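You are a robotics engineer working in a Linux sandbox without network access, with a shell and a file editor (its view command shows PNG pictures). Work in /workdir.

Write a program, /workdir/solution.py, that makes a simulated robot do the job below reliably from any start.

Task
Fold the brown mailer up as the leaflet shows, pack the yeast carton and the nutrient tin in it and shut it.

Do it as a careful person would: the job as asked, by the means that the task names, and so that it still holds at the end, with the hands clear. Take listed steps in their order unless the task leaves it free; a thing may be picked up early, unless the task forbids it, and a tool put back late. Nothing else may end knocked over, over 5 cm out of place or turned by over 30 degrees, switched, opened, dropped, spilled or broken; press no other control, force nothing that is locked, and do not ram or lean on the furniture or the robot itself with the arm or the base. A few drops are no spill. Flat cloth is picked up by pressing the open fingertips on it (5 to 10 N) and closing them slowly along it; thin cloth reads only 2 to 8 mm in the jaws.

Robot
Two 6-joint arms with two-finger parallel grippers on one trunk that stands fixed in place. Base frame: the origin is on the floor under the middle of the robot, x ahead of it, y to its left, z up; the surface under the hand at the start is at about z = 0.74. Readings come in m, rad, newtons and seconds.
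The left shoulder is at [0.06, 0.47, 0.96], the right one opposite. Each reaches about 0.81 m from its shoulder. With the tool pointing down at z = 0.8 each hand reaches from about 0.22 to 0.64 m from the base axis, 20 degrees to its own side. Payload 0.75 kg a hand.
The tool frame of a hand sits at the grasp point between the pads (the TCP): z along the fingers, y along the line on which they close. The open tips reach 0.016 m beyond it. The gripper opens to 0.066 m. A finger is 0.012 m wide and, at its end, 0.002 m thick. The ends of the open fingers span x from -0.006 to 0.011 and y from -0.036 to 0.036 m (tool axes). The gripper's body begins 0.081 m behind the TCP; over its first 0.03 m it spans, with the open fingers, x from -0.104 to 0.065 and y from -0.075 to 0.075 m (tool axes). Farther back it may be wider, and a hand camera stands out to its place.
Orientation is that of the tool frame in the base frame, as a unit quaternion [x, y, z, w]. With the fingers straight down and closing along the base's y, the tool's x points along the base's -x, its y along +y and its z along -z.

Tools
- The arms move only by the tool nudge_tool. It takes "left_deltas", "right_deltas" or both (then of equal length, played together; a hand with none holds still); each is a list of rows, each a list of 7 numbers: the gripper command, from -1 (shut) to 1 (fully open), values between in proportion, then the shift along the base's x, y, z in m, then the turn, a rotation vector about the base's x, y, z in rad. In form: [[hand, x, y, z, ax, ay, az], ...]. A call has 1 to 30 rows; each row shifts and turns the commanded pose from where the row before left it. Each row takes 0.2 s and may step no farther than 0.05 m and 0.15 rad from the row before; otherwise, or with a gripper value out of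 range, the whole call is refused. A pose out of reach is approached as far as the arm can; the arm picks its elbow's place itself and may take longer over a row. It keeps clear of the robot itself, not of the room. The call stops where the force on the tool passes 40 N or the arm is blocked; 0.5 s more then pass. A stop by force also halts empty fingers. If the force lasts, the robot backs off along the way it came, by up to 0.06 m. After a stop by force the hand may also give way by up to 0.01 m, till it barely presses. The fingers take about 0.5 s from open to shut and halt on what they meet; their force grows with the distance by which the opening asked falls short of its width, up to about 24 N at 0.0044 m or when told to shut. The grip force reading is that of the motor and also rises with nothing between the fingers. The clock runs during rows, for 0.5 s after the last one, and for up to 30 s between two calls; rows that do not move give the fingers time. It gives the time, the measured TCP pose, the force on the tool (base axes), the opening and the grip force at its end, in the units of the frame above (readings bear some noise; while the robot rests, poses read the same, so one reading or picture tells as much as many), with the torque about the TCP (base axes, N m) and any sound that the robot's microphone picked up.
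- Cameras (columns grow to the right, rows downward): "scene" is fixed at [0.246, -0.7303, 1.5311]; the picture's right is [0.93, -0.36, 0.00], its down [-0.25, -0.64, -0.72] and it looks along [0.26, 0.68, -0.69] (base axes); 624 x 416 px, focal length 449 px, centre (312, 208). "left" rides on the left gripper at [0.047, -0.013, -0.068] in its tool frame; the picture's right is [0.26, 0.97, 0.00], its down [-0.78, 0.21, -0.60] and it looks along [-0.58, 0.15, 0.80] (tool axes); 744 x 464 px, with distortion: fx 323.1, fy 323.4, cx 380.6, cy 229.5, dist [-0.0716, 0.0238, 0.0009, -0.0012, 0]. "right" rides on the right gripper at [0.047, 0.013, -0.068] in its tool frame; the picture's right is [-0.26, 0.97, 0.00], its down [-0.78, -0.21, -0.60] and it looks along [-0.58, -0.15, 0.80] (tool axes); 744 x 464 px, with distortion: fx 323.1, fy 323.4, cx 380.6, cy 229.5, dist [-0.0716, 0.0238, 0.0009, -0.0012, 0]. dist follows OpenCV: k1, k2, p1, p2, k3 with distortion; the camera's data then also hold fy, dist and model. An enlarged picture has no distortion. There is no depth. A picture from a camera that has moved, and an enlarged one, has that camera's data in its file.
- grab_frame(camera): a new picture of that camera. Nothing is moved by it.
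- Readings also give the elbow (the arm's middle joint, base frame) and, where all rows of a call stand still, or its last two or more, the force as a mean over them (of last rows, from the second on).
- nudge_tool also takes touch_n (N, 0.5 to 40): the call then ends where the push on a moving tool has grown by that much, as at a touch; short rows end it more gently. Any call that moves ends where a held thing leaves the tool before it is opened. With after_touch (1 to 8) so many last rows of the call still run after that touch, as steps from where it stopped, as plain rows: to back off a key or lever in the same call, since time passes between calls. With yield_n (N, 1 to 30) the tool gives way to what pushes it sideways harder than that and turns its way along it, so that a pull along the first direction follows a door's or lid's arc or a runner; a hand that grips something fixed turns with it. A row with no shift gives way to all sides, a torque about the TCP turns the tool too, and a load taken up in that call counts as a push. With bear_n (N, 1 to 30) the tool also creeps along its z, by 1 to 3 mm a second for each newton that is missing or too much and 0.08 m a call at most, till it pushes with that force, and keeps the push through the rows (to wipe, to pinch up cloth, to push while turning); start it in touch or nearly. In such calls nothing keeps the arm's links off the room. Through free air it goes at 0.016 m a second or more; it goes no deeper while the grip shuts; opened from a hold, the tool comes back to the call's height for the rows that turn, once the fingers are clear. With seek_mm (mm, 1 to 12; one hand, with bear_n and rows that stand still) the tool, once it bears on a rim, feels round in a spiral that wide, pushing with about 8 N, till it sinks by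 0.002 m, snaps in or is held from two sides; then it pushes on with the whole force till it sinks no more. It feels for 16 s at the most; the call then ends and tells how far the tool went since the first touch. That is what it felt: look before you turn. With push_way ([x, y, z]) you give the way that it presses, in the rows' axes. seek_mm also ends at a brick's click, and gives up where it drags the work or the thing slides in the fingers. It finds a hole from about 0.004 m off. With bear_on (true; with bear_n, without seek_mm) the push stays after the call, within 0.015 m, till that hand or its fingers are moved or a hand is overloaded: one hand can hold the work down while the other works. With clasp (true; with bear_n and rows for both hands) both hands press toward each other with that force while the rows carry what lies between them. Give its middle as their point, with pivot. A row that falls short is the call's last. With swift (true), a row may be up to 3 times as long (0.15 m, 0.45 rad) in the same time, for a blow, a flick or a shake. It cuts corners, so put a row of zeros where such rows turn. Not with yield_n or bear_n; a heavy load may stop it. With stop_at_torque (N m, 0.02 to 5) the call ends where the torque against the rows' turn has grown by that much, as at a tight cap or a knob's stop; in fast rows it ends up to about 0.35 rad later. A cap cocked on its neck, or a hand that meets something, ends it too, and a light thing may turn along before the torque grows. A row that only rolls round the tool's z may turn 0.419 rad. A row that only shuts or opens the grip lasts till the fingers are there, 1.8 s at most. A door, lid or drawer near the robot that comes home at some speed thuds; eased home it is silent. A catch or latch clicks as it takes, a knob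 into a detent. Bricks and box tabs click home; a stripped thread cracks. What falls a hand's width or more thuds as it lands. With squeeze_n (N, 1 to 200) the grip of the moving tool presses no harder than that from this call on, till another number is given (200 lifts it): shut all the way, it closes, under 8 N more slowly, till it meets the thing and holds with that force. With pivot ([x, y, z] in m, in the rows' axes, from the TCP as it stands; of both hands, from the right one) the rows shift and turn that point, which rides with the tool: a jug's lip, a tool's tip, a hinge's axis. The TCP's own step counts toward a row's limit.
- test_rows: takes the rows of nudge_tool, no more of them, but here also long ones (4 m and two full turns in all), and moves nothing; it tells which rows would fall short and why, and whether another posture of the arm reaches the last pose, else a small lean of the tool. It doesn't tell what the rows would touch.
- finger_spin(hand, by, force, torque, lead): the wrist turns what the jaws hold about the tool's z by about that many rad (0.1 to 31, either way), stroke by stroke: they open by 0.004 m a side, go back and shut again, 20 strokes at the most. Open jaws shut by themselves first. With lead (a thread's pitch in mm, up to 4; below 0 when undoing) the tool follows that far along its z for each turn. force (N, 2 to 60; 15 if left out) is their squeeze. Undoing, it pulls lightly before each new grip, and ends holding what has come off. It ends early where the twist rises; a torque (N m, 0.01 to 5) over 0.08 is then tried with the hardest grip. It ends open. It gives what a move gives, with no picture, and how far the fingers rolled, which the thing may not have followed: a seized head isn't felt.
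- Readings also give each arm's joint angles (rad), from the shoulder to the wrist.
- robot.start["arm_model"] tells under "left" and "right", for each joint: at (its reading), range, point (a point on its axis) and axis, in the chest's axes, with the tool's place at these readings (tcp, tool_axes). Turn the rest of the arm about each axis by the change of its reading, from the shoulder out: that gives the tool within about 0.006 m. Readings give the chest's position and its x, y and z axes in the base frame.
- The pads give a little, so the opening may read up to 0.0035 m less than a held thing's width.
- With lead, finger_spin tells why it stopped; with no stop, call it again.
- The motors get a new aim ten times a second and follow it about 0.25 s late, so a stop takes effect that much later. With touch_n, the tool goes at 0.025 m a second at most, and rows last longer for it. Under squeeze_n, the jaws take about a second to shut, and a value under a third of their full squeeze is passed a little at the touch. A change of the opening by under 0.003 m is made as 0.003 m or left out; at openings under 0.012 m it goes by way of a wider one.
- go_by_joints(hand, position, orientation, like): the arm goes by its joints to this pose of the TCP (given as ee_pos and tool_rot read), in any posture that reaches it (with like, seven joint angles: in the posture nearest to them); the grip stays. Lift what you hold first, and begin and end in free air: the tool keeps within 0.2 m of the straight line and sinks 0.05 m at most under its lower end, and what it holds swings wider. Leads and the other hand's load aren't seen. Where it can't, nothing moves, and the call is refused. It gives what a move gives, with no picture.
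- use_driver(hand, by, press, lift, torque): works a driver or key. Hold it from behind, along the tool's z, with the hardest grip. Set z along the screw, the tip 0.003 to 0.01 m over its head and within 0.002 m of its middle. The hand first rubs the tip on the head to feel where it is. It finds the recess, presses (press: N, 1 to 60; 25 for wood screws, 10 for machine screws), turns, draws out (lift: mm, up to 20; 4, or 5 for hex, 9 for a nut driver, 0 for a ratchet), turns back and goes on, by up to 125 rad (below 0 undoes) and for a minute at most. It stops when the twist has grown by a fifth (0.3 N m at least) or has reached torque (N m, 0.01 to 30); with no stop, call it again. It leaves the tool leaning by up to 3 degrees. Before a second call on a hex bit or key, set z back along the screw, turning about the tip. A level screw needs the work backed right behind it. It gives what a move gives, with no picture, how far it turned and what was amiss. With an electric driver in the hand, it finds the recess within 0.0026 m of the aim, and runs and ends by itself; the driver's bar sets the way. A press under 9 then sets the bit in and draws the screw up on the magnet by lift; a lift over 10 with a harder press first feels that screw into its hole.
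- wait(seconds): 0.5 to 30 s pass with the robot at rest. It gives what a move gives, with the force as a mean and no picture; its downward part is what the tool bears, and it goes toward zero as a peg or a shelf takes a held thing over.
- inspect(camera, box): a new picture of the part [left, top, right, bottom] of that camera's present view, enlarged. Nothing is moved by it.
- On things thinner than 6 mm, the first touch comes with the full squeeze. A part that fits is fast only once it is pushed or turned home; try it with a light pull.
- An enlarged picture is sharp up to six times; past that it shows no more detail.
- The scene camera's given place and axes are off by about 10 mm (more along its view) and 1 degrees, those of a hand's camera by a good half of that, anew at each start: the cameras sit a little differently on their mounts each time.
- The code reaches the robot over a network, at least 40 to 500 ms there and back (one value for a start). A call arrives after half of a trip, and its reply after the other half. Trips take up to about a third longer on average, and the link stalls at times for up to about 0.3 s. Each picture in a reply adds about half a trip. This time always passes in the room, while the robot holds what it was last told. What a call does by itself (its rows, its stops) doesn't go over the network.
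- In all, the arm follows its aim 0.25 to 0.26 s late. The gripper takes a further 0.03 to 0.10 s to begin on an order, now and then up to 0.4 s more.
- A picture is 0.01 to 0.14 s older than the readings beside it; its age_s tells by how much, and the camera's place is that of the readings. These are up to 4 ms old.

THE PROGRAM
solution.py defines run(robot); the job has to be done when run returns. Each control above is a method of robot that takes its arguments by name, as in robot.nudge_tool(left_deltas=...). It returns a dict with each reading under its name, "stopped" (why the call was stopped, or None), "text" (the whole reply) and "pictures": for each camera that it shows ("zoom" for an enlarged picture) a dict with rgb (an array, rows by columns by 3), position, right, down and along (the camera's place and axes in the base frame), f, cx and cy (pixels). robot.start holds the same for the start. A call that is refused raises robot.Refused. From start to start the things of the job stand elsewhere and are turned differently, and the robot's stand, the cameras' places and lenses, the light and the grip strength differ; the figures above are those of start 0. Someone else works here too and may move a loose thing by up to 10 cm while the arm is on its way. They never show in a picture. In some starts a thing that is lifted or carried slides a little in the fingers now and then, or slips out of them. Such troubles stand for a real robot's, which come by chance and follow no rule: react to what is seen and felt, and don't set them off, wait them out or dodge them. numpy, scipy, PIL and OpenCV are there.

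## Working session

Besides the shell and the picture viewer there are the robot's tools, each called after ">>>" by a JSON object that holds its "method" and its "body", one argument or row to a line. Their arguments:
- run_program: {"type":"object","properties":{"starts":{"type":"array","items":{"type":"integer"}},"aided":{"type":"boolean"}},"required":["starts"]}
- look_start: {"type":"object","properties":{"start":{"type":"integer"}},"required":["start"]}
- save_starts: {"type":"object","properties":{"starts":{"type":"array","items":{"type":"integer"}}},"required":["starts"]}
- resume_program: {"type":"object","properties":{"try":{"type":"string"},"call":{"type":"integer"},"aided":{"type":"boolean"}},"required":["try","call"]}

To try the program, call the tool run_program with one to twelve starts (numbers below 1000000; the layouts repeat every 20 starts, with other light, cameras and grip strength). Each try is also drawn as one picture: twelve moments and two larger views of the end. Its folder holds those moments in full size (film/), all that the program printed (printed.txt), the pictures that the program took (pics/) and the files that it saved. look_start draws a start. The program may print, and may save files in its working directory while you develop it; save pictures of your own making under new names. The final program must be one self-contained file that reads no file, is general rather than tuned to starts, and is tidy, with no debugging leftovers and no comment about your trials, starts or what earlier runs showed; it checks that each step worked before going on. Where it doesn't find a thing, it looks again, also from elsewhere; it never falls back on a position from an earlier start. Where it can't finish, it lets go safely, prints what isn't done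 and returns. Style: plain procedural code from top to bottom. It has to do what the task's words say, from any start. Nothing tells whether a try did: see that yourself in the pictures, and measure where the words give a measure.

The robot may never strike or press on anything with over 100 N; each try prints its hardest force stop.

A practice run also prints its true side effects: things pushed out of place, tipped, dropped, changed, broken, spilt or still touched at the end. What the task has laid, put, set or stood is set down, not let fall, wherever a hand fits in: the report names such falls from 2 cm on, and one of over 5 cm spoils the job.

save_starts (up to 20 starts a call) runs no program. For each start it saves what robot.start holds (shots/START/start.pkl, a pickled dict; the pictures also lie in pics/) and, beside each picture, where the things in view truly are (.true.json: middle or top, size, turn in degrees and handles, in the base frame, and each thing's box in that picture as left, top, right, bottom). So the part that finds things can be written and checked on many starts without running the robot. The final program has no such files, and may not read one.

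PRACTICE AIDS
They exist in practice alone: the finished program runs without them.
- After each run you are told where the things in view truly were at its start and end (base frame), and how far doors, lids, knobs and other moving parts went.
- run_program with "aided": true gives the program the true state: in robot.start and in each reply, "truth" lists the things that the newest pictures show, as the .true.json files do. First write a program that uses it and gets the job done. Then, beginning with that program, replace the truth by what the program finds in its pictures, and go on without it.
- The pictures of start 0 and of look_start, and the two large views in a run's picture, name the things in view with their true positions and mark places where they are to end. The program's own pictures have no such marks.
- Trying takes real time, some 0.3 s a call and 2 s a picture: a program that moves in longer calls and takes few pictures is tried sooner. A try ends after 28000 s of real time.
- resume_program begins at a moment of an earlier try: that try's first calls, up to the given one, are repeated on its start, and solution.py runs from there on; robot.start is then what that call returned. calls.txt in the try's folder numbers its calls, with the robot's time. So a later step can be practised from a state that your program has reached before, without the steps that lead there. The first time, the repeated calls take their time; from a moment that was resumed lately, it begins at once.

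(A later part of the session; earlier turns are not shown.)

>>> {"method": "run_program", "body": {
  "starts": [161,162,163,164,165,166,167,168,169,170]
}}

```text
start 161: the program ran to its end; ended at 1382 s after 729 calls; force stops 1, the hardest at 43 N; side effects: none; picture: runs/074_start161/film.png
truly, at the start (base frame, m): brown mailer middle [0.279, -0.092, 0.741], turned -114.0 degrees; yeast carton middle [0.313, 0.242, 0.749], turned 77.0 degrees; brown mailer inside top [0.283, -0.094, 0.743], turned -114.0 degrees; nutrient tin middle [0.228, -0.406, 0.749], turned 31.0 degrees; mailer leaflet middle [0.579, -0.51, 0.873], turned -83.0 degrees; brown mailer left outer wall middle [0.331, 0.021, 0.741], turned to 0.0 degrees (shut 90.0, open 0.0); brown mailer left wall top middle [0.345, 0.052, 0.741], turned to 0.0 degrees (shut 90.0, open 0.0); brown mailer left inner wall middle [0.359, 0.082, 0.741], turned to 0.0 degrees (shut 90.0, open 0.0); brown mailer left back ear middle [0.411, -0.023, 0.741], turned to 0.0 degrees (shut 90.0, open 0.0); brown mailer right lid wing middle [0.403, -0.263, 0.741], turned to 0.0 degrees (shut 90.0, open 0.0); brown mailer left front ear middle [0.245, 0.052, 0.741], turned to -0.0 degrees (shut 90.0, open 0.0); brown mailer tuck flap middle [0.524, -0.203, 0.741], turned to -0.0 degrees (shut 90.0, open 0.0); brown mailer back wall middle [0.363, -0.13, 0.741], turned to -0.0 degrees (shut 90.0, open 0.0); brown mailer left lid wing middle [0.49, -0.073, 0.741], turned to 0.0 degrees (shut 90.0, open 0.0); brown mailer front wall middle [0.196, -0.054, 0.741], turned to 0.0 degrees (shut 90.0, open 0.0); brown mailer lid middle [0.445, -0.168, 0.741], turned to -0.0 degrees (shut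 90.0, open 0.0)
truly, at the end (base frame, m): brown mailer left wall top middle [0.354, 0.155, 0.802], turned to 92.5 degrees (shut 90.0, open 0.0); brown mailer right wall top middle [0.358, -0.025, 0.802], turned to 91.9 degrees (shut 90.0, open 0.0); brown mailer left outer wall middle [0.353, 0.158, 0.772], turned to 89.6 degrees (shut 90.0, open 0.0); brown mailer left lid wing middle [0.354, 0.146, 0.778], turned to 91.1 degrees (shut 90.0, open 0.0); brown mailer right outer wall middle [0.358, -0.029, 0.772], turned to 89.6 degrees (shut 90.0, open 0.0); brown mailer right lid wing middle [0.358, -0.017, 0.778], turned to 90.4 degrees (shut 90.0, open 0.0); brown mailer left inner wall middle [0.354, 0.151, 0.772], turned to 86.8 degrees (shut 90.0, open 0.0); brown mailer right inner wall middle [0.358, -0.021, 0.772], turned to 87.4 degrees (shut 90.0, open 0.0); brown mailer lid middle [0.356, 0.065, 0.8], turned to 91.0 degrees (shut 90.0, open 0.0); brown mailer front wall middle [0.294, 0.063, 0.772], turned to 89.1 degrees (shut 90.0, open 0.0); brown mailer tuck flap middle [0.297, 0.064, 0.771], turned to 88.6 degrees (shut 90.0, open 0.0); brown mailer back wall middle [0.417, 0.066, 0.772], turned to 91.2 degrees (shut 90.0, open 0.0)
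truly, parts that move: brown mailer left outer wall turns from 90 (shut) to 0 (open) degrees: 0 at the start, 0 to 90.4 on the way, 89.6 at the end; brown mailer left wall top turns from 90 (shut) to 0 (open) degrees: 0 at the start, 0 to 98.8 on the way, 92.5 at the end; brown mailer left inner wall turns from 90 (shut) to 0 (open) degrees: 0 at the start, -0.4 to 109.7 on the way, 86.8 at the end; brown mailer left back ear turns from 90 (shut) to 0 (open) degrees: 0 at the start, -1 to 144.3 on the way, 89.6 at the end; brown mailer right lid wing turns from 90 (shut) to 0 (open) degrees: 0 at the start, -0.1 to 157.9 on the way, 90.4 at the end; brown mailer left front ear turns from 90 (shut) to 0 (open) degrees: -0 at the start, -27 to 148.7 on the way, 89.5 at the end; brown mailer tuck flap turns from 90 (shut) to 0 (open) degrees: -0 at the start, -0.4 to 118 on the way, 88.6 at the end; brown mailer back wall turns from 90 (shut) to 0 (open) degrees: -0 at the start, -0 to 91.2 on the way, 91.2 at the end
Drawing back, as the mailer has been moved.
Drawing back, as the yeast carton is not in the hand.
The mailer is folded, packed and shut.

start 162: the program ran to its end; ended at 1296 s after 635 calls; force stops 0; side effects: none; picture: runs/074_start162/film.png
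truly, at the start (base frame, m): brown mailer middle [0.333, -0.048, 0.741], turned -52.0 degrees; yeast carton middle [0.574, 0.275, 0.749], turned -111.0 degrees; brown mailer inside top [0.336, -0.046, 0.743], turned -52.0 degrees; nutrient tin middle [0.332, -0.323, 0.749], turned 21.0 degrees; brown mailer right outer wall middle [0.409, -0.146, 0.741], turned to 0.0 degrees (shut 90.0, open 0.0); brown mailer right wall top middle [0.429, -0.173, 0.741], turned to 0.0 degrees (shut 90.0, open 0.0); brown mailer right front ear middle [0.333, -0.196, 0.741], turned to -0.0 degrees (shut 90.0, open 0.0); brown mailer right inner wall middle [0.45, -0.199, 0.741], turned to 0.0 degrees (shut 90.0, open 0.0); brown mailer right back ear middle [0.476, -0.086, 0.741], turned to 0.0 degrees (shut 90.0, open 0.0); brown mailer front wall middle [0.26, -0.104, 0.741], turned to 0.0 degrees (shut 90.0, open 0.0); brown mailer back wall middle [0.406, 0.008, 0.741], turned to -0.0 degrees (shut 90.0, open 0.0); brown mailer right lid wing middle [0.542, -0.019, 0.741], turned to 0.0 degrees (shut 90.0, open 0.0); brown mailer left front ear middle [0.189, -0.01, 0.741], turned to -0.0 degrees (shut 90.0, open 0.0); brown mailer lid middle [0.477, 0.063, 0.741], turned to -0.0 degrees (shut 90.0, open 0.0); brown mailer left outer wall middle [0.257, 0.05, 0.741], turned to 0.0 degrees (shut 90.0, open 0.0); brown mailer left back ear middle [0.333, 0.1, 0.741], turned to 0.0 degrees (shut 90.0, open 0.0)
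truly, at the end (base frame, m): brown mailer left wall top middle [0.347, 0.167, 0.802], turned to 93.2 degrees (shut 90.0, open 0.0); brown mailer right wall top middle [0.357, -0.013, 0.802], turned to 93.6 degrees (shut 90.0, open 0.0); brown mailer left outer wall middle [0.347, 0.171, 0.772], turned to 89.6 degrees (shut 90.0, open 0.0); brown mailer left lid wing middle [0.348, 0.159, 0.778], turned to 90.8 degrees (shut 90.0, open 0.0); brown mailer right outer wall middle [0.357, -0.016, 0.772], turned to 89.6 degrees (shut 90.0, open 0.0); brown mailer left inner wall middle [0.347, 0.164, 0.772], turned to 86.2 degrees (shut 90.0, open 0.0); brown mailer right lid wing middle [0.356, -0.004, 0.778], turned to 90.5 degrees (shut 90.0, open 0.0); brown mailer right inner wall middle [0.356, -0.009, 0.772], turned to 85.7 degrees (shut 90.0, open 0.0); brown mailer lid middle [0.352, 0.077, 0.8], turned to 91.0 degrees (shut 90.0, open 0.0); brown mailer front wall middle [0.29, 0.074, 0.772], turned to 89.1 degrees (shut 90.0, open 0.0); brown mailer tuck flap middle [0.293, 0.074, 0.771], turned to 88.6 degrees (shut 90.0, open 0.0); brown mailer back wall middle [0.413, 0.081, 0.772], turned to 91.2 degrees (shut 90.0, open 0.0); mailer leaflet middle [0.627, -0.412, 0.873], turned -83.0 degrees
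truly, parts that move: brown mailer right outer wall turns from 90 (shut) to 0 (open) degrees: 0 at the start, -0.3 to 90.5 on the way, 89.6 at the end; brown mailer right wall top turns from 90 (shut) to 0 (open) degrees: 0 at the start, -0.2 to 99.3 on the way, 93.6 at the end; brown mailer right front ear turns from 90 (shut) to 0 (open) degrees: -0 at the start, -25.5 to 146.9 on the way, 89.5 at the end; brown mailer right inner wall turns from 90 (shut) to 0 (open) degrees: 0 at the start, 0 to 109.7 on the way, 85.7 at the end; brown mailer right back ear turns from 90 (shut) to 0 (open) degrees: 0 at the start, -6.2 to 146.1 on the way, 89.6 at the end; brown mailer front wall turns from 90 (shut) to 0 (open) degrees: 0 at the start, 0 to 147.3 on the way, 89.1 at the end; brown mailer back wall turns from 90 (shut) to 0 (open) degrees: -0 at the start, -0 to 91.2 on the way, 91.2 at the end; brown mailer right lid wing turns from 90 (shut) to 0 (open) degrees: 0 at the start, 0 to 157.5 on the way, 90.5 at the end
The mailer is folded, packed and shut.

start 163: the program ran to its end; ended at 1479 s after 646 calls; force stops 0; side effects: none; picture: runs/074_start163/film.png
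truly, at the start (base frame, m): brown mailer middle [0.274, 0.115, 0.741], turned -101.0 degrees; yeast carton middle [0.348, 0.427, 0.749], turned 105.0 degrees; brown mailer inside top [0.278, 0.114, 0.743], turned -101.0 degrees; nutrient tin middle [0.296, -0.227, 0.749], turned -146.0 degrees; brown mailer right outer wall middle [0.251, -0.007, 0.741], turned to 0.0 degrees (shut 90.0, open 0.0); brown mailer right back ear middle [0.341, -0.018, 0.741], turned to 0.0 degrees (shut 90.0, open 0.0); brown mailer right wall top middle [0.244, -0.04, 0.741], turned to 0.0 degrees (shut 90.0, open 0.0); brown mailer right inner wall middle [0.238, -0.073, 0.741], turned to 0.0 degrees (shut 90.0, open 0.0); brown mailer back wall middle [0.365, 0.097, 0.741], turned to -0.0 degrees (shut 90.0, open 0.0); brown mailer right front ear middle [0.163, 0.017, 0.741], turned to -0.0 degrees (shut 90.0, open 0.0); brown mailer right lid wing middle [0.434, -0.023, 0.741], turned to 0.0 degrees (shut 90.0, open 0.0); brown mailer front wall middle [0.184, 0.132, 0.741], turned to 0.0 degrees (shut 90.0, open 0.0); brown mailer lid middle [0.453, 0.08, 0.741], turned to -0.0 degrees (shut 90.0, open 0.0); brown mailer left back ear middle [0.385, 0.213, 0.741], turned to 0.0 degrees (shut 90.0, open 0.0); brown mailer left outer wall middle [0.298, 0.237, 0.741], turned to 0.0 degrees (shut 90.0, open 0.0); brown mailer left front ear middle [0.207, 0.247, 0.741], turned to -0.0 degrees (shut 90.0, open 0.0)
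truly, at the end (base frame, m): brown mailer left wall top middle [0.349, 0.158, 0.802], turned to 92.9 degrees (shut 90.0, open 0.0); brown mailer right wall top middle [0.347, -0.022, 0.802], turned to 93.9 degrees (shut 90.0, open 0.0); brown mailer right outer wall middle [0.347, -0.026, 0.772], turned to 89.6 degrees (shut 90.0, open 0.0); brown mailer left outer wall middle [0.349, 0.161, 0.772], turned to 89.6 degrees (shut 90.0, open 0.0); brown mailer left lid wing middle [0.349, 0.149, 0.778], turned to 91.2 degrees (shut 90.0, open 0.0); brown mailer right lid wing middle [0.347, -0.014, 0.778], turned to 90.7 degrees (shut 90.0, open 0.0); brown mailer left inner wall middle [0.349, 0.154, 0.772], turned to 86.4 degrees (shut 90.0, open 0.0); brown mailer right inner wall middle [0.347, -0.019, 0.772], turned to 85.4 degrees (shut 90.0, open 0.0); brown mailer lid middle [0.348, 0.068, 0.8], turned to 91.0 degrees (shut 90.0, open 0.0); brown mailer front wall middle [0.286, 0.068, 0.772], turned to 89.2 degrees (shut 90.0, open 0.0); brown mailer tuck flap middle [0.289, 0.068, 0.771], turned to 88.6 degrees (shut 90.0, open 0.0); brown mailer back wall middle [0.409, 0.067, 0.772], turned to 91.2 degrees (shut 90.0, open 0.0); mailer leaflet middle [0.62, -0.286, 0.873], turned -79.0 degrees
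truly, parts that move: brown mailer right outer wall turns from 90 (shut) to 0 (open) degrees: 0 at the start, -0.1 to 90.5 on the way, 89.6 at the end; brown mailer right back ear turns from 90 (shut) to 0 (open) degrees: 0 at the start, -5.2 to 147.2 on the way, 89.6 at the end; brown mailer right wall top turns from 90 (shut) to 0 (open) degrees: 0 at the start, -0.3 to 99.4 on the way, 93.9 at the end; brown mailer right inner wall turns from 90 (shut) to 0 (open) degrees: 0 at the start, -0.6 to 101.3 on the way, 85.4 at the end; brown mailer back wall turns from 90 (shut) to 0 (open) degrees: -0 at the start, -0 to 91.2 on the way, 91.2 at the end; brown mailer right front ear turns from 90 (shut) to 0 (open) degrees: -0 at the start, -29.6 to 147.1 on the way, 89.5 at the end; brown mailer right lid wing turns from 90 (shut) to 0 (open) degrees: 0 at the start, 0 to 157.4 on the way, 90.7 at the end; brown mailer front wall turns from 90 (shut) to 0 (open) degrees: 0 at the start, 0 to 149 on the way, 89.2 at the end
Drawing back, as the nutrient tin is not in the hand.
The mailer is folded, packed and shut.

start 164: the program ran to its end; ended at 1474 s after 647 calls; force stops 0; side effects: none; picture: runs/074_start164/film.png
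truly, at the start (base frame, m): brown mailer middle [0.342, 0.004, 0.741], turned -65.0 degrees; yeast carton middle [0.375, 0.361, 0.749], turned -29.0 degrees; brown mailer inside top [0.346, 0.005, 0.743], turned -65.0 degrees; nutrient tin middle [0.36, -0.313, 0.749], turned 98.0 degrees; brown mailer right front ear middle [0.308, -0.141, 0.741], turned to -0.0 degrees (shut 90.0, open 0.0); brown mailer right outer wall middle [0.394, -0.109, 0.741], turned to 0.0 degrees (shut 90.0, open 0.0); brown mailer right wall top middle [0.408, -0.14, 0.741], turned to 0.0 degrees (shut 90.0, open 0.0); brown mailer right inner wall middle [0.422, -0.17, 0.741], turned to 0.0 degrees (shut 90.0, open 0.0); brown mailer front wall middle [0.259, -0.034, 0.741], turned to 0.0 degrees (shut 90.0, open 0.0); brown mailer left back ear middle [0.375, 0.148, 0.741], turned to 0.0 degrees (shut 90.0, open 0.0); brown mailer right back ear middle [0.473, -0.065, 0.741], turned to 0.0 degrees (shut 90.0, open 0.0); brown mailer left inner wall middle [0.262, 0.178, 0.741], turned to 0.0 degrees (shut 90.0, open 0.0); brown mailer left wall top middle [0.276, 0.147, 0.741], turned to 0.0 degrees (shut 90.0, open 0.0); brown mailer left lid wing middle [0.465, 0.175, 0.741], turned to 0.0 degrees (shut 90.0, open 0.0); brown mailer left outer wall middle [0.29, 0.117, 0.741], turned to 0.0 degrees (shut 90.0, open 0.0); brown mailer back wall middle [0.426, 0.042, 0.741], turned to -0.0 degrees (shut 90.0, open 0.0)
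truly, at the end (base frame, m): brown mailer left wall top middle [0.354, 0.173, 0.802], turned to 93.9 degrees (shut 90.0, open 0.0); brown mailer right wall top middle [0.346, -0.008, 0.802], turned to 94.1 degrees (shut 90.0, open 0.0); brown mailer left outer wall middle [0.354, 0.176, 0.772], turned to 89.6 degrees (shut 90.0, open 0.0); brown mailer left lid wing middle [0.354, 0.164, 0.778], turned to 90.8 degrees (shut 90.0, open 0.0); brown mailer right outer wall middle [0.346, -0.011, 0.772], turned to 89.6 degrees (shut 90.0, open 0.0); brown mailer left inner wall middle [0.354, 0.169, 0.772], turned to 85.4 degrees (shut 90.0, open 0.0); brown mailer right lid wing middle [0.347, 0.0, 0.778], turned to 89.0 degrees (shut 90.0, open 0.0); brown mailer right inner wall middle [0.347, -0.004, 0.772], turned to 85.3 degrees (shut 90.0, open 0.0); brown mailer lid middle [0.351, 0.082, 0.8], turned to 91.0 degrees (shut 90.0, open 0.0); brown mailer front wall middle [0.288, 0.085, 0.772], turned to 89.1 degrees (shut 90.0, open 0.0); brown mailer tuck flap middle [0.291, 0.085, 0.771], turned to 88.6 degrees (shut 90.0, open 0.0); brown mailer back wall middle [0.411, 0.08, 0.772], turned to 91.2 degrees (shut 90.0, open 0.0); mailer leaflet middle [0.617, -0.342, 0.873], turned -98.0 degrees
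truly, parts that move: brown mailer right front ear turns from 90 (shut) to 0 (open) degrees: -0 at the start, -25.5 to 149.1 on the way, 89.5 at the end; brown mailer right outer wall turns from 90 (shut) to 0 (open) degrees: 0 at the start, -0.3 to 90.4 on the way, 89.6 at the end; brown mailer right wall top turns from 90 (shut) to 0 (open) degrees: 0 at the start, -0.3 to 99.1 on the way, 94.1 at the end; brown mailer right inner wall turns from 90 (shut) to 0 (open) degrees: 0 at the start, 0 to 101.3 on the way, 85.3 at the end; brown mailer front wall turns from 90 (shut) to 0 (open) degrees: 0 at the start, 0 to 147.3 on the way, 89.1 at the end; brown mailer left back ear turns from 90 (shut) to 0 (open) degrees: 0 at the start, -0.9 to 144 on the way, 89.6 at the end; brown mailer right back ear turns from 90 (shut) to 0 (open) degrees: 0 at the start, -4.6 to 143.7 on the way, 89.6 at the end; brown mailer left inner wall turns from 90 (shut) to 0 (open) degrees: 0 at the start, -0.5 to 102.5 on the way, 85.4 at the end
The mailer is folded, packed and shut.

start 165: the program ran to its end; ended at 1351 s after 650 calls; force stops 0; side effects: none; picture: runs/074_start165/film.png
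truly, at the start (base frame, m): brown mailer middle [0.332, 0.095, 0.741], turned -88.0 degrees; yeast carton middle [0.532, 0.331, 0.749], turned -99.0 degrees; brown mailer inside top [0.336, 0.095, 0.743], turned -88.0 degrees; nutrient tin middle [0.427, -0.234, 0.749], turned 111.0 degrees; brown mailer left outer wall middle [0.329, 0.219, 0.741], turned to 0.0 degrees (shut 90.0, open 0.0); brown mailer left wall top middle [0.328, 0.253, 0.741], turned to 0.0 degrees (shut 90.0, open 0.0); brown mailer left inner wall middle [0.327, 0.286, 0.741], turned to 0.0 degrees (shut 90.0, open 0.0); brown mailer left back ear middle [0.42, 0.214, 0.741], turned to 0.0 degrees (shut 90.0, open 0.0); brown mailer right front ear middle [0.245, -0.025, 0.741], turned to -0.0 degrees (shut 90.0, open 0.0); brown mailer left front ear middle [0.239, 0.21, 0.741], turned to -0.0 degrees (shut 90.0, open 0.0); brown mailer right outer wall middle [0.336, -0.029, 0.741], turned to 0.0 degrees (shut 90.0, open 0.0); brown mailer right wall top middle [0.337, -0.063, 0.741], turned to 0.0 degrees (shut 90.0, open 0.0); brown mailer right inner wall middle [0.338, -0.096, 0.741], turned to 0.0 degrees (shut 90.0, open 0.0); brown mailer back wall middle [0.425, 0.097, 0.741], turned to -0.0 degrees (shut 90.0, open 0.0); brown mailer front wall middle [0.241, 0.092, 0.741], turned to 0.0 degrees (shut 90.0, open 0.0); brown mailer left lid wing middle [0.513, 0.204, 0.741], turned to 0.0 degrees (shut 90.0, open 0.0)
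truly, at the end (base frame, m): brown mailer left wall top middle [0.341, 0.155, 0.802], turned to 93.2 degrees (shut 90.0, open 0.0); brown mailer right wall top middle [0.344, -0.025, 0.802], turned to 94.2 degrees (shut 90.0, open 0.0); brown mailer left outer wall middle [0.341, 0.159, 0.772], turned to 89.6 degrees (shut 90.0, open 0.0); brown mailer left lid wing middle [0.341, 0.147, 0.778], turned to 89.0 degrees (shut 90.0, open 0.0); brown mailer right outer wall middle [0.344, -0.028, 0.772], turned to 89.6 degrees (shut 90.0, open 0.0); brown mailer right lid wing middle [0.343, -0.017, 0.778], turned to 90.9 degrees (shut 90.0, open 0.0); brown mailer left inner wall middle [0.341, 0.151, 0.772], turned to 86.1 degrees (shut 90.0, open 0.0); brown mailer right inner wall middle [0.343, -0.021, 0.772], turned to 85.1 degrees (shut 90.0, open 0.0); brown mailer lid middle [0.342, 0.065, 0.8], turned to 91.1 degrees (shut 90.0, open 0.0); brown mailer front wall middle [0.28, 0.064, 0.772], turned to 89.2 degrees (shut 90.0, open 0.0); brown mailer tuck flap middle [0.283, 0.064, 0.771], turned to 88.5 degrees (shut 90.0, open 0.0); brown mailer back wall middle [0.403, 0.066, 0.772], turned to 91.1 degrees (shut 90.0, open 0.0); mailer leaflet middle [0.649, -0.277, 0.873], turned -102.0 degrees
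truly, parts that move: brown mailer left outer wall turns from 90 (shut) to 0 (open) degrees: 0 at the start, 0 to 90.4 on the way, 89.6 at the end; brown mailer left wall top turns from 90 (shut) to 0 (open) degrees: 0 at the start, 0 to 99.1 on the way, 93.2 at the end; brown mailer left inner wall turns from 90 (shut) to 0 (open) degrees: 0 at the start, -1.1 to 109.5 on the way, 86.1 at the end; brown mailer left back ear turns from 90 (shut) to 0 (open) degrees: 0 at the start, -0.9 to 145.6 on the way, 89.6 at the end; brown mailer right front ear turns from 90 (shut) to 0 (open) degrees: -0 at the start, -28.6 to 148.6 on the way, 89.5 at the end; brown mailer left front ear turns from 90 (shut) to 0 (open) degrees: -0 at the start, -28.6 to 148.8 on the way, 89.5 at the end; brown mailer right outer wall turns from 90 (shut) to 0 (open) degrees: 0 at the start, -0.2 to 90.4 on the way, 89.6 at the end; brown mailer right wall top turns from 90 (shut) to 0 (open) degrees: 0 at the start, -0.2 to 98.6 on the way, 94.2 at the end
Drawing back, as the yeast carton is not in the hand.
The mailer is folded, packed and shut.

start 166: the program ran to its end; ended at 1378 s after 694 calls; force stops 0; side effects: none; picture: runs/074_start166/film.png
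truly, at the start (base frame, m): brown mailer middle [0.327, -0.086, 0.741], turned -90.0 degrees; yeast carton middle [0.403, 0.198, 0.749], turned 10.0 degrees; brown mailer inside top [0.331, -0.086, 0.743], turned -90.0 degrees; nutrient tin middle [0.498, -0.334, 0.749], turned -38.0 degrees; brown mailer left wall top middle [0.326, 0.072, 0.741], turned to 0.0 degrees (shut 90.0, open 0.0); brown mailer left outer wall middle [0.326, 0.038, 0.741], turned to 0.0 degrees (shut 90.0, open 0.0); brown mailer left inner wall middle [0.326, 0.105, 0.741], turned to 0.0 degrees (shut 90.0, open 0.0); brown mailer left back ear middle [0.417, 0.032, 0.741], turned to 0.0 degrees (shut 90.0, open 0.0); brown mailer left front ear middle [0.235, 0.031, 0.741], turned to -0.0 degrees (shut 90.0, open 0.0); brown mailer back wall middle [0.419, -0.086, 0.741], turned to -0.0 degrees (shut 90.0, open 0.0); brown mailer left lid wing middle [0.51, 0.019, 0.741], turned to 0.0 degrees (shut 90.0, open 0.0); brown mailer front wall middle [0.235, -0.087, 0.741], turned to 0.0 degrees (shut 90.0, open 0.0); brown mailer right inner wall middle [0.328, -0.277, 0.741], turned to 0.0 degrees (shut 90.0, open 0.0); brown mailer right back ear middle [0.418, -0.203, 0.741], turned to 0.0 degrees (shut 90.0, open 0.0); brown mailer right wall top middle [0.327, -0.244, 0.741], turned to 0.0 degrees (shut 90.0, open 0.0); brown mailer lid middle [0.509, -0.085, 0.741], turned to -0.0 degrees (shut 90.0, open 0.0)
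truly, at the end (base frame, m): brown mailer left wall top middle [0.349, 0.158, 0.802], turned to 92.7 degrees (shut 90.0, open 0.0); brown mailer right wall top middle [0.352, -0.022, 0.802], turned to 94.2 degrees (shut 90.0, open 0.0); brown mailer left outer wall middle [0.349, 0.161, 0.772], turned to 89.6 degrees (shut 90.0, open 0.0); brown mailer right outer wall middle [0.352, -0.026, 0.772], turned to 89.6 degrees (shut 90.0, open 0.0); brown mailer left lid wing middle [0.349, 0.15, 0.778], turned to 89.5 degrees (shut 90.0, open 0.0); brown mailer right lid wing middle [0.352, -0.014, 0.778], turned to 90.7 degrees (shut 90.0, open 0.0); brown mailer left inner wall middle [0.349, 0.154, 0.772], turned to 86.6 degrees (shut 90.0, open 0.0); brown mailer right inner wall middle [0.352, -0.019, 0.772], turned to 85.2 degrees (shut 90.0, open 0.0); brown mailer lid middle [0.351, 0.068, 0.8], turned to 91.0 degrees (shut 90.0, open 0.0); brown mailer front wall middle [0.289, 0.067, 0.772], turned to 89.1 degrees (shut 90.0, open 0.0); brown mailer tuck flap middle [0.292, 0.067, 0.771], turned to 88.6 degrees (shut 90.0, open 0.0); brown mailer back wall middle [0.412, 0.069, 0.772], turned to 91.2 degrees (shut 90.0, open 0.0)
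truly, parts that move: brown mailer left wall top turns from 90 (shut) to 0 (open) degrees: 0 at the start, 0 to 98.2 on the way, 92.7 at the end; brown mailer left outer wall turns from 90 (shut) to 0 (open) degrees: 0 at the start, -0.1 to 90.4 on the way, 89.6 at the end; brown mailer left inner wall turns from 90 (shut) to 0 (open) degrees: 0 at the start, 0 to 109.9 on the way, 86.6 at the end; brown mailer left back ear turns from 90 (shut) to 0 (open) degrees: 0 at the start, -0.9 to 142.9 on the way, 89.6 at the end; brown mailer left front ear turns from 90 (shut) to 0 (open) degrees: -0 at the start, -25.7 to 148.9 on the way, 89.5 at the end; brown mailer back wall turns from 90 (shut) to 0 (open) degrees: -0 at the start, -0 to 91.2 on the way, 91.2 at the end; brown mailer left lid wing turns from 90 (shut) to 0 (open) degrees: 0 at the start, 0 to 156.2 on the way, 89.5 at the end; brown mailer front wall turns from 90 (shut) to 0 (open) degrees: 0 at the start, 0 to 147.4 on the way, 89.1 at the end
The mailer is folded, packed and shut.

start 167: the program ran to its end; ended at 1221 s after 612 calls; force stops 0; side effects: none; picture: runs/074_start167/film.png
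truly, at the start (base frame, m): brown mailer middle [0.268, 0.021, 0.741], turned -63.0 degrees; yeast carton middle [0.405, 0.316, 0.749], turned 141.0 degrees; brown mailer inside top [0.271, 0.023, 0.743], turned -63.0 degrees; nutrient tin middle [0.317, -0.276, 0.749], turned 7.0 degrees; brown mailer right wall top middle [0.339, -0.12, 0.741], turned to 0.0 degrees (shut 90.0, open 0.0); brown mailer right outer wall middle [0.324, -0.09, 0.741], turned to 0.0 degrees (shut 90.0, open 0.0); brown mailer right inner wall middle [0.354, -0.15, 0.741], turned to 0.0 degrees (shut 90.0, open 0.0); brown mailer right front ear middle [0.24, -0.125, 0.741], turned to -0.0 degrees (shut 90.0, open 0.0); brown mailer right back ear middle [0.402, -0.043, 0.741], turned to 0.0 degrees (shut 90.0, open 0.0); brown mailer left lid wing middle [0.384, 0.197, 0.741], turned to 0.0 degrees (shut 90.0, open 0.0); brown mailer left back ear middle [0.296, 0.167, 0.741], turned to 0.0 degrees (shut 90.0, open 0.0); brown mailer lid middle [0.431, 0.103, 0.741], turned to -0.0 degrees (shut 90.0, open 0.0); brown mailer front wall middle [0.186, -0.02, 0.741], turned to 0.0 degrees (shut 90.0, open 0.0); brown mailer back wall middle [0.35, 0.063, 0.741], turned to -0.0 degrees (shut 90.0, open 0.0); brown mailer tuck flap middle [0.508, 0.142, 0.741], turned to -0.0 degrees (shut 90.0, open 0.0); brown mailer left outer wall middle [0.212, 0.132, 0.741], turned to 0.0 degrees (shut 90.0, open 0.0)
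truly, at the end (base frame, m): brown mailer right wall top middle [0.346, -0.021, 0.802], turned to 94.1 degrees (shut 90.0, open 0.0); brown mailer left wall top middle [0.342, 0.159, 0.802], turned to 92.8 degrees (shut 90.0, open 0.0); brown mailer right outer wall middle [0.346, -0.024, 0.772], turned to 89.6 degrees (shut 90.0, open 0.0); brown mailer left outer wall middle [0.342, 0.163, 0.772], turned to 89.6 degrees (shut 90.0, open 0.0); brown mailer right lid wing middle [0.346, -0.012, 0.778], turned to 91.9 degrees (shut 90.0, open 0.0); brown mailer left lid wing middle [0.342, 0.151, 0.778], turned to 90.2 degrees (shut 90.0, open 0.0); brown mailer right inner wall middle [0.346, -0.017, 0.772], turned to 85.2 degrees (shut 90.0, open 0.0); brown mailer left inner wall middle [0.342, 0.156, 0.772], turned to 86.5 degrees (shut 90.0, open 0.0); brown mailer lid middle [0.344, 0.069, 0.8], turned to 91.0 degrees (shut 90.0, open 0.0); brown mailer front wall middle [0.282, 0.068, 0.772], turned to 89.1 degrees (shut 90.0, open 0.0); brown mailer tuck flap middle [0.285, 0.068, 0.771], turned to 88.6 degrees (shut 90.0, open 0.0); brown mailer back wall middle [0.405, 0.071, 0.772], turned to 91.2 degrees (shut 90.0, open 0.0); mailer leaflet middle [0.562, -0.386, 0.873], turned -73.0 degrees
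truly, parts that move: brown mailer right wall top turns from 90 (shut) to 0 (open) degrees: 0 at the start, -0.2 to 99.2 on the way, 94.1 at the end; brown mailer right outer wall turns from 90 (shut) to 0 (open) degrees: 0 at the start, -0.5 to 90.5 on the way, 89.6 at the end; brown mailer right inner wall turns from 90 (shut) to 0 (open) degrees: 0 at the start, -1.3 to 102 on the way, 85.2 at the end; brown mailer right front ear turns from 90 (shut) to 0 (open) degrees: -0 at the start, -27.9 to 147.2 on the way, 89.5 at the end; brown mailer right back ear turns from 90 (shut) to 0 (open) degrees: 0 at the start, -5.5 to 144.7 on the way, 89.6 at the end; brown mailer left lid wing turns from 90 (shut) to 0 (open) degrees: 0 at the start, 0 to 157.2 on the way, 90.2 at the end; brown mailer left back ear turns from 90 (shut) to 0 (open) degrees: 0 at the start, -0.8 to 143.6 on the way, 89.6 at the end; brown mailer lid turns from 90 (shut) to 0 (open) degrees: -0 at the start, -6.9 to 91 on the way, 91 at the end
The mailer is folded, packed and shut.

start 168: the program ran to its end; ended at 1199 s after 606 calls; force stops 0; side effects: none; picture: runs/074_start168/film.png
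truly, at the start (base frame, m): brown mailer middle [0.305, -0.081, 0.741], turned -76.0 degrees; yeast carton middle [0.402, 0.321, 0.749], turned -151.0 degrees; brown mailer inside top [0.309, -0.08, 0.743], turned -76.0 degrees; nutrient tin middle [0.398, -0.375, 0.749], turned -137.0 degrees; brown mailer right wall top middle [0.344, -0.234, 0.741], turned to 0.0 degrees (shut 90.0, open 0.0); brown mailer right outer wall middle [0.336, -0.201, 0.741], turned to 0.0 degrees (shut 90.0, open 0.0); brown mailer right inner wall middle [0.352, -0.266, 0.741], turned to 0.0 degrees (shut 90.0, open 0.0); brown mailer right back ear middle [0.422, -0.172, 0.741], turned to 0.0 degrees (shut 90.0, open 0.0); brown mailer right front ear middle [0.246, -0.217, 0.741], turned to -0.0 degrees (shut 90.0, open 0.0); brown mailer back wall middle [0.394, -0.058, 0.741], turned to -0.0 degrees (shut 90.0, open 0.0); brown mailer right lid wing middle [0.509, -0.137, 0.741], turned to 0.0 degrees (shut 90.0, open 0.0); brown mailer front wall middle [0.216, -0.104, 0.741], turned to 0.0 degrees (shut 90.0, open 0.0); brown mailer left wall top middle [0.266, 0.072, 0.741], turned to 0.0 degrees (shut 90.0, open 0.0); brown mailer left inner wall middle [0.257, 0.104, 0.741], turned to 0.0 degrees (shut 90.0, open 0.0); brown mailer left outer wall middle [0.274, 0.039, 0.741], turned to 0.0 degrees (shut 90.0, open 0.0); brown mailer lid middle [0.482, -0.036, 0.741], turned to -0.0 degrees (shut 90.0, open 0.0)
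truly, at the end (base frame, m): brown mailer right wall top middle [0.35, -0.002, 0.802], turned to 92.9 degrees (shut 90.0, open 0.0); brown mailer left wall top middle [0.362, 0.178, 0.802], turned to 94.0 degrees (shut 90.0, open 0.0); brown mailer right outer wall middle [0.35, -0.005, 0.772], turned to 89.6 degrees (shut 90.0, open 0.0); brown mailer left outer wall middle [0.363, 0.182, 0.772], turned to 89.6 degrees (shut 90.0, open 0.0); brown mailer right lid wing middle [0.351, 0.007, 0.778], turned to 90.9 degrees (shut 90.0, open 0.0); brown mailer left lid wing middle [0.362, 0.17, 0.778], turned to 89.8 degrees (shut 90.0, open 0.0); brown mailer right inner wall middle [0.351, 0.002, 0.772], turned to 86.4 degrees (shut 90.0, open 0.0); brown mailer left inner wall middle [0.362, 0.175, 0.772], turned to 85.3 degrees (shut 90.0, open 0.0); brown mailer lid middle [0.357, 0.088, 0.8], turned to 91.0 degrees (shut 90.0, open 0.0); brown mailer front wall middle [0.294, 0.093, 0.772], turned to 89.1 degrees (shut 90.0, open 0.0); brown mailer tuck flap middle [0.297, 0.092, 0.771], turned to 88.6 degrees (shut 90.0, open 0.0); brown mailer back wall middle [0.417, 0.084, 0.772], turned to 91.2 degrees (shut 90.0, open 0.0)
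truly, parts that move: brown mailer right wall top turns from 90 (shut) to 0 (open) degrees: 0 at the start, -0.2 to 99 on the way, 92.9 at the end; brown mailer right outer wall turns from 90 (shut) to 0 (open) degrees: 0 at the start, -0.1 to 90.5 on the way, 89.6 at the end; brown mailer right inner wall turns from 90 (shut) to 0 (open) degrees: 0 at the start, 0 to 109.6 on the way, 86.4 at the end; brown mailer right back ear turns from 90 (shut) to 0 (open) degrees: 0 at the start, -5.6 to 148.5 on the way, 89.6 at the end; brown mailer right front ear turns from 90 (shut) to 0 (open) degrees: -0 at the start, -28.5 to 147.1 on the way, 89.5 at the end; brown mailer back wall turns from 90 (shut) to 0 (open) degrees: -0 at the start, -0 to 91.2 on the way, 91.2 at the end; brown mailer right lid wing turns from 90 (shut) to 0 (open) degrees: 0 at the start, 0 to 158.7 on the way, 90.9 at the end; brown mailer front wall turns from 90 (shut) to 0 (open) degrees: 0 at the start, 0 to 148.7 on the way, 89.1 at the end
The mailer is folded, packed and shut.

start 169: the program ran to its end; ended at 1285 s after 648 calls; force stops 0; side effects: none; picture: runs/074_start169/film.png
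truly, at the start (base frame, m): brown mailer middle [0.287, 0.046, 0.741], turned -92.0 degrees; yeast carton middle [0.367, 0.333, 0.749], turned -162.0 degrees; brown mailer inside top [0.291, 0.045, 0.743], turned -92.0 degrees; nutrient tin middle [0.39, -0.392, 0.749], turned 67.0 degrees; brown mailer right outer wall middle [0.283, -0.078, 0.741], turned to 0.0 degrees (shut 90.0, open 0.0); brown mailer right wall top middle [0.282, -0.112, 0.741], turned to 0.0 degrees (shut 90.0, open 0.0); brown mailer left back ear middle [0.38, 0.16, 0.741], turned to 0.0 degrees (shut 90.0, open 0.0); brown mailer left outer wall middle [0.29, 0.17, 0.741], turned to 0.0 degrees (shut 90.0, open 0.0); brown mailer right inner wall middle [0.282, -0.146, 0.741], turned to 0.0 degrees (shut 90.0, open 0.0); brown mailer back wall middle [0.379, 0.043, 0.741], turned to -0.0 degrees (shut 90.0, open 0.0); brown mailer left wall top middle [0.291, 0.203, 0.741], turned to 0.0 degrees (shut 90.0, open 0.0); brown mailer right front ear middle [0.193, -0.069, 0.741], turned to -0.0 degrees (shut 90.0, open 0.0); brown mailer right back ear middle [0.374, -0.074, 0.741], turned to 0.0 degrees (shut 90.0, open 0.0); brown mailer left inner wall middle [0.292, 0.237, 0.741], turned to 0.0 degrees (shut 90.0, open 0.0); brown mailer left front ear middle [0.199, 0.165, 0.741], turned to -0.0 degrees (shut 90.0, open 0.0); brown mailer left lid wing middle [0.473, 0.145, 0.741], turned to 0.0 degrees (shut 90.0, open 0.0)
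truly, at the end (base frame, m): brown mailer right wall top middle [0.351, -0.016, 0.802], turned to 93.8 degrees (shut 90.0, open 0.0); brown mailer left wall top middle [0.347, 0.165, 0.802], turned to 93.5 degrees (shut 90.0, open 0.0); brown mailer right outer wall middle [0.351, -0.019, 0.772], turned to 89.6 degrees (shut 90.0, open 0.0); brown mailer left outer wall middle [0.347, 0.168, 0.772], turned to 89.6 degrees (shut 90.0, open 0.0); brown mailer right lid wing middle [0.351, -0.007, 0.778], turned to 91.6 degrees (shut 90.0, open 0.0); brown mailer left lid wing middle [0.347, 0.156, 0.778], turned to 90.9 degrees (shut 90.0, open 0.0); brown mailer right inner wall middle [0.351, -0.012, 0.772], turned to 85.5 degrees (shut 90.0, open 0.0); brown mailer left inner wall middle [0.347, 0.161, 0.772], turned to 85.9 degrees (shut 90.0, open 0.0); brown mailer lid middle [0.349, 0.074, 0.8], turned to 91.0 degrees (shut 90.0, open 0.0); brown mailer front wall middle [0.287, 0.073, 0.772], turned to 89.1 degrees (shut 90.0, open 0.0); brown mailer tuck flap middle [0.29, 0.073, 0.771], turned to 88.6 degrees (shut 90.0, open 0.0); brown mailer back wall middle [0.41, 0.076, 0.772], turned to 91.2 degrees (shut 90.0, open 0.0); mailer leaflet middle [0.65, -0.312, 0.873], turned -87.0 degrees
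truly, parts that move: brown mailer right outer wall turns from 90 (shut) to 0 (open) degrees: 0 at the start, -0.6 to 90.5 on the way, 89.6 at the end; brown mailer right wall top turns from 90 (shut) to 0 (open) degrees: 0 at the start, -0.2 to 99.2 on the way, 93.8 at the end; brown mailer left back ear turns from 90 (shut) to 0 (open) degrees: 0 at the start, -0.8 to 144.7 on the way, 89.6 at the end; brown mailer left outer wall turns from 90 (shut) to 0 (open) degrees: 0 at the start, -0.1 to 90.4 on the way, 89.6 at the end; brown mailer right inner wall turns from 90 (shut) to 0 (open) degrees: 0 at the start, -1 to 108.8 on the way, 85.5 at the end; brown mailer back wall turns from 90 (shut) to 0 (open) degrees: -0 at the start, -0 to 91.2 on the way, 91.2 at the end; brown mailer left wall top turns from 90 (shut) to 0 (open) degrees: 0 at the start, 0 to 98.6 on the way, 93.5 at the end; brown mailer right front ear turns from 90 (shut) to 0 (open) degrees: -0 at the start, -25.7 to 147.6 on the way, 89.5 at the end
Drawing back, as the side fell back flat.
The mailer is folded, packed and shut.

start 170: the program ran to its end; ended at 1358 s after 641 calls; force stops 0; side effects: none; picture: runs/074_start170/film.png
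truly, at the start (base frame, m): brown mailer middle [0.269, 0.001, 0.741], turned -89.0 degrees; yeast carton middle [0.428, 0.313, 0.749], turned -61.0 degrees; brown mailer inside top [0.273, 0.001, 0.743], turned -89.0 degrees; nutrient tin middle [0.35, -0.369, 0.749], turned -141.0 degrees; brown mailer right back ear middle [0.362, -0.114, 0.741], turned to 0.0 degrees (shut 90.0, open 0.0); brown mailer right inner wall middle [0.273, -0.19, 0.741], turned to 0.0 degrees (shut 90.0, open 0.0); brown mailer left back ear middle [0.358, 0.12, 0.741], turned to 0.0 degrees (shut 90.0, open 0.0); brown mailer right wall top middle [0.272, -0.156, 0.741], turned to 0.0 degrees (shut 90.0, open 0.0); brown mailer left wall top middle [0.266, 0.159, 0.741], turned to 0.0 degrees (shut 90.0, open 0.0); brown mailer left outer wall middle [0.267, 0.125, 0.741], turned to 0.0 degrees (shut 90.0, open 0.0); brown mailer left inner wall middle [0.266, 0.193, 0.741], turned to 0.0 degrees (shut 90.0, open 0.0); brown mailer right outer wall middle [0.271, -0.123, 0.741], turned to 0.0 degrees (shut 90.0, open 0.0); brown mailer right lid wing middle [0.455, -0.1, 0.741], turned to 0.0 degrees (shut 90.0, open 0.0); brown mailer left lid wing middle [0.451, 0.109, 0.741], turned to 0.0 degrees (shut 90.0, open 0.0); brown mailer left front ear middle [0.176, 0.117, 0.741], turned to -0.0 degrees (shut 90.0, open 0.0); brown mailer back wall middle [0.361, 0.003, 0.741], turned to -0.0 degrees (shut 90.0, open 0.0)
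truly, at the end (base frame, m): brown mailer left wall top middle [0.36, 0.181, 0.802], turned to 93.9 degrees (shut 90.0, open 0.0); brown mailer right wall top middle [0.355, 0.001, 0.802], turned to 94.2 degrees (shut 90.0, open 0.0); brown mailer left outer wall middle [0.36, 0.184, 0.772], turned to 89.6 degrees (shut 90.0, open 0.0); brown mailer right outer wall middle [0.354, -0.003, 0.772], turned to 89.6 degrees (shut 90.0, open 0.0); brown mailer left lid wing middle [0.359, 0.173, 0.778], turned to 90.3 degrees (shut 90.0, open 0.0); brown mailer right lid wing middle [0.355, 0.009, 0.778], turned to 90.3 degrees (shut 90.0, open 0.0); brown mailer left inner wall middle [0.359, 0.177, 0.772], turned to 85.4 degrees (shut 90.0, open 0.0); brown mailer right inner wall middle [0.355, 0.004, 0.772], turned to 85.2 degrees (shut 90.0, open 0.0); brown mailer lid middle [0.357, 0.091, 0.8], turned to 91.0 degrees (shut 90.0, open 0.0); brown mailer front wall middle [0.295, 0.092, 0.772], turned to 89.1 degrees (shut 90.0, open 0.0); brown mailer tuck flap middle [0.298, 0.092, 0.771], turned to 88.6 degrees (shut 90.0, open 0.0); brown mailer back wall middle [0.418, 0.089, 0.772], turned to 91.2 degrees (shut 90.0, open 0.0); mailer leaflet middle [0.613, -0.349, 0.873], turned -80.0 degrees
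truly, parts that move: brown mailer right back ear turns from 90 (shut) to 0 (open) degrees: 0 at the start, -5.5 to 144.1 on the way, 89.6 at the end; brown mailer right inner wall turns from 90 (shut) to 0 (open) degrees: 0 at the start, 0 to 102.4 on the way, 85.2 at the end; brown mailer left back ear turns from 90 (shut) to 0 (open) degrees: 0 at the start, -0.8 to 144.4 on the way, 89.6 at the end; brown mailer right wall top turns from 90 (shut) to 0 (open) degrees: 0 at the start, -0.2 to 99.2 on the way, 94.2 at the end; brown mailer left wall top turns from 90 (shut) to 0 (open) degrees: 0 at the start, 0 to 98.1 on the way, 93.9 at the end; brown mailer left outer wall turns from 90 (shut) to 0 (open) degrees: 0 at the start, -0.1 to 90.4 on the way, 89.6 at the end; brown mailer left inner wall turns from 90 (shut) to 0 (open) degrees: 0 at the start, 0 to 100.5 on the way, 85.4 at the end; brown mailer right outer wall turns from 90 (shut) to 0 (open) degrees: 0 at the start, -0.3 to 90.4 on the way, 89.6 at the end
Drawing back, as the load slipped out of the hand.
The mailer is folded, packed and shut.
```

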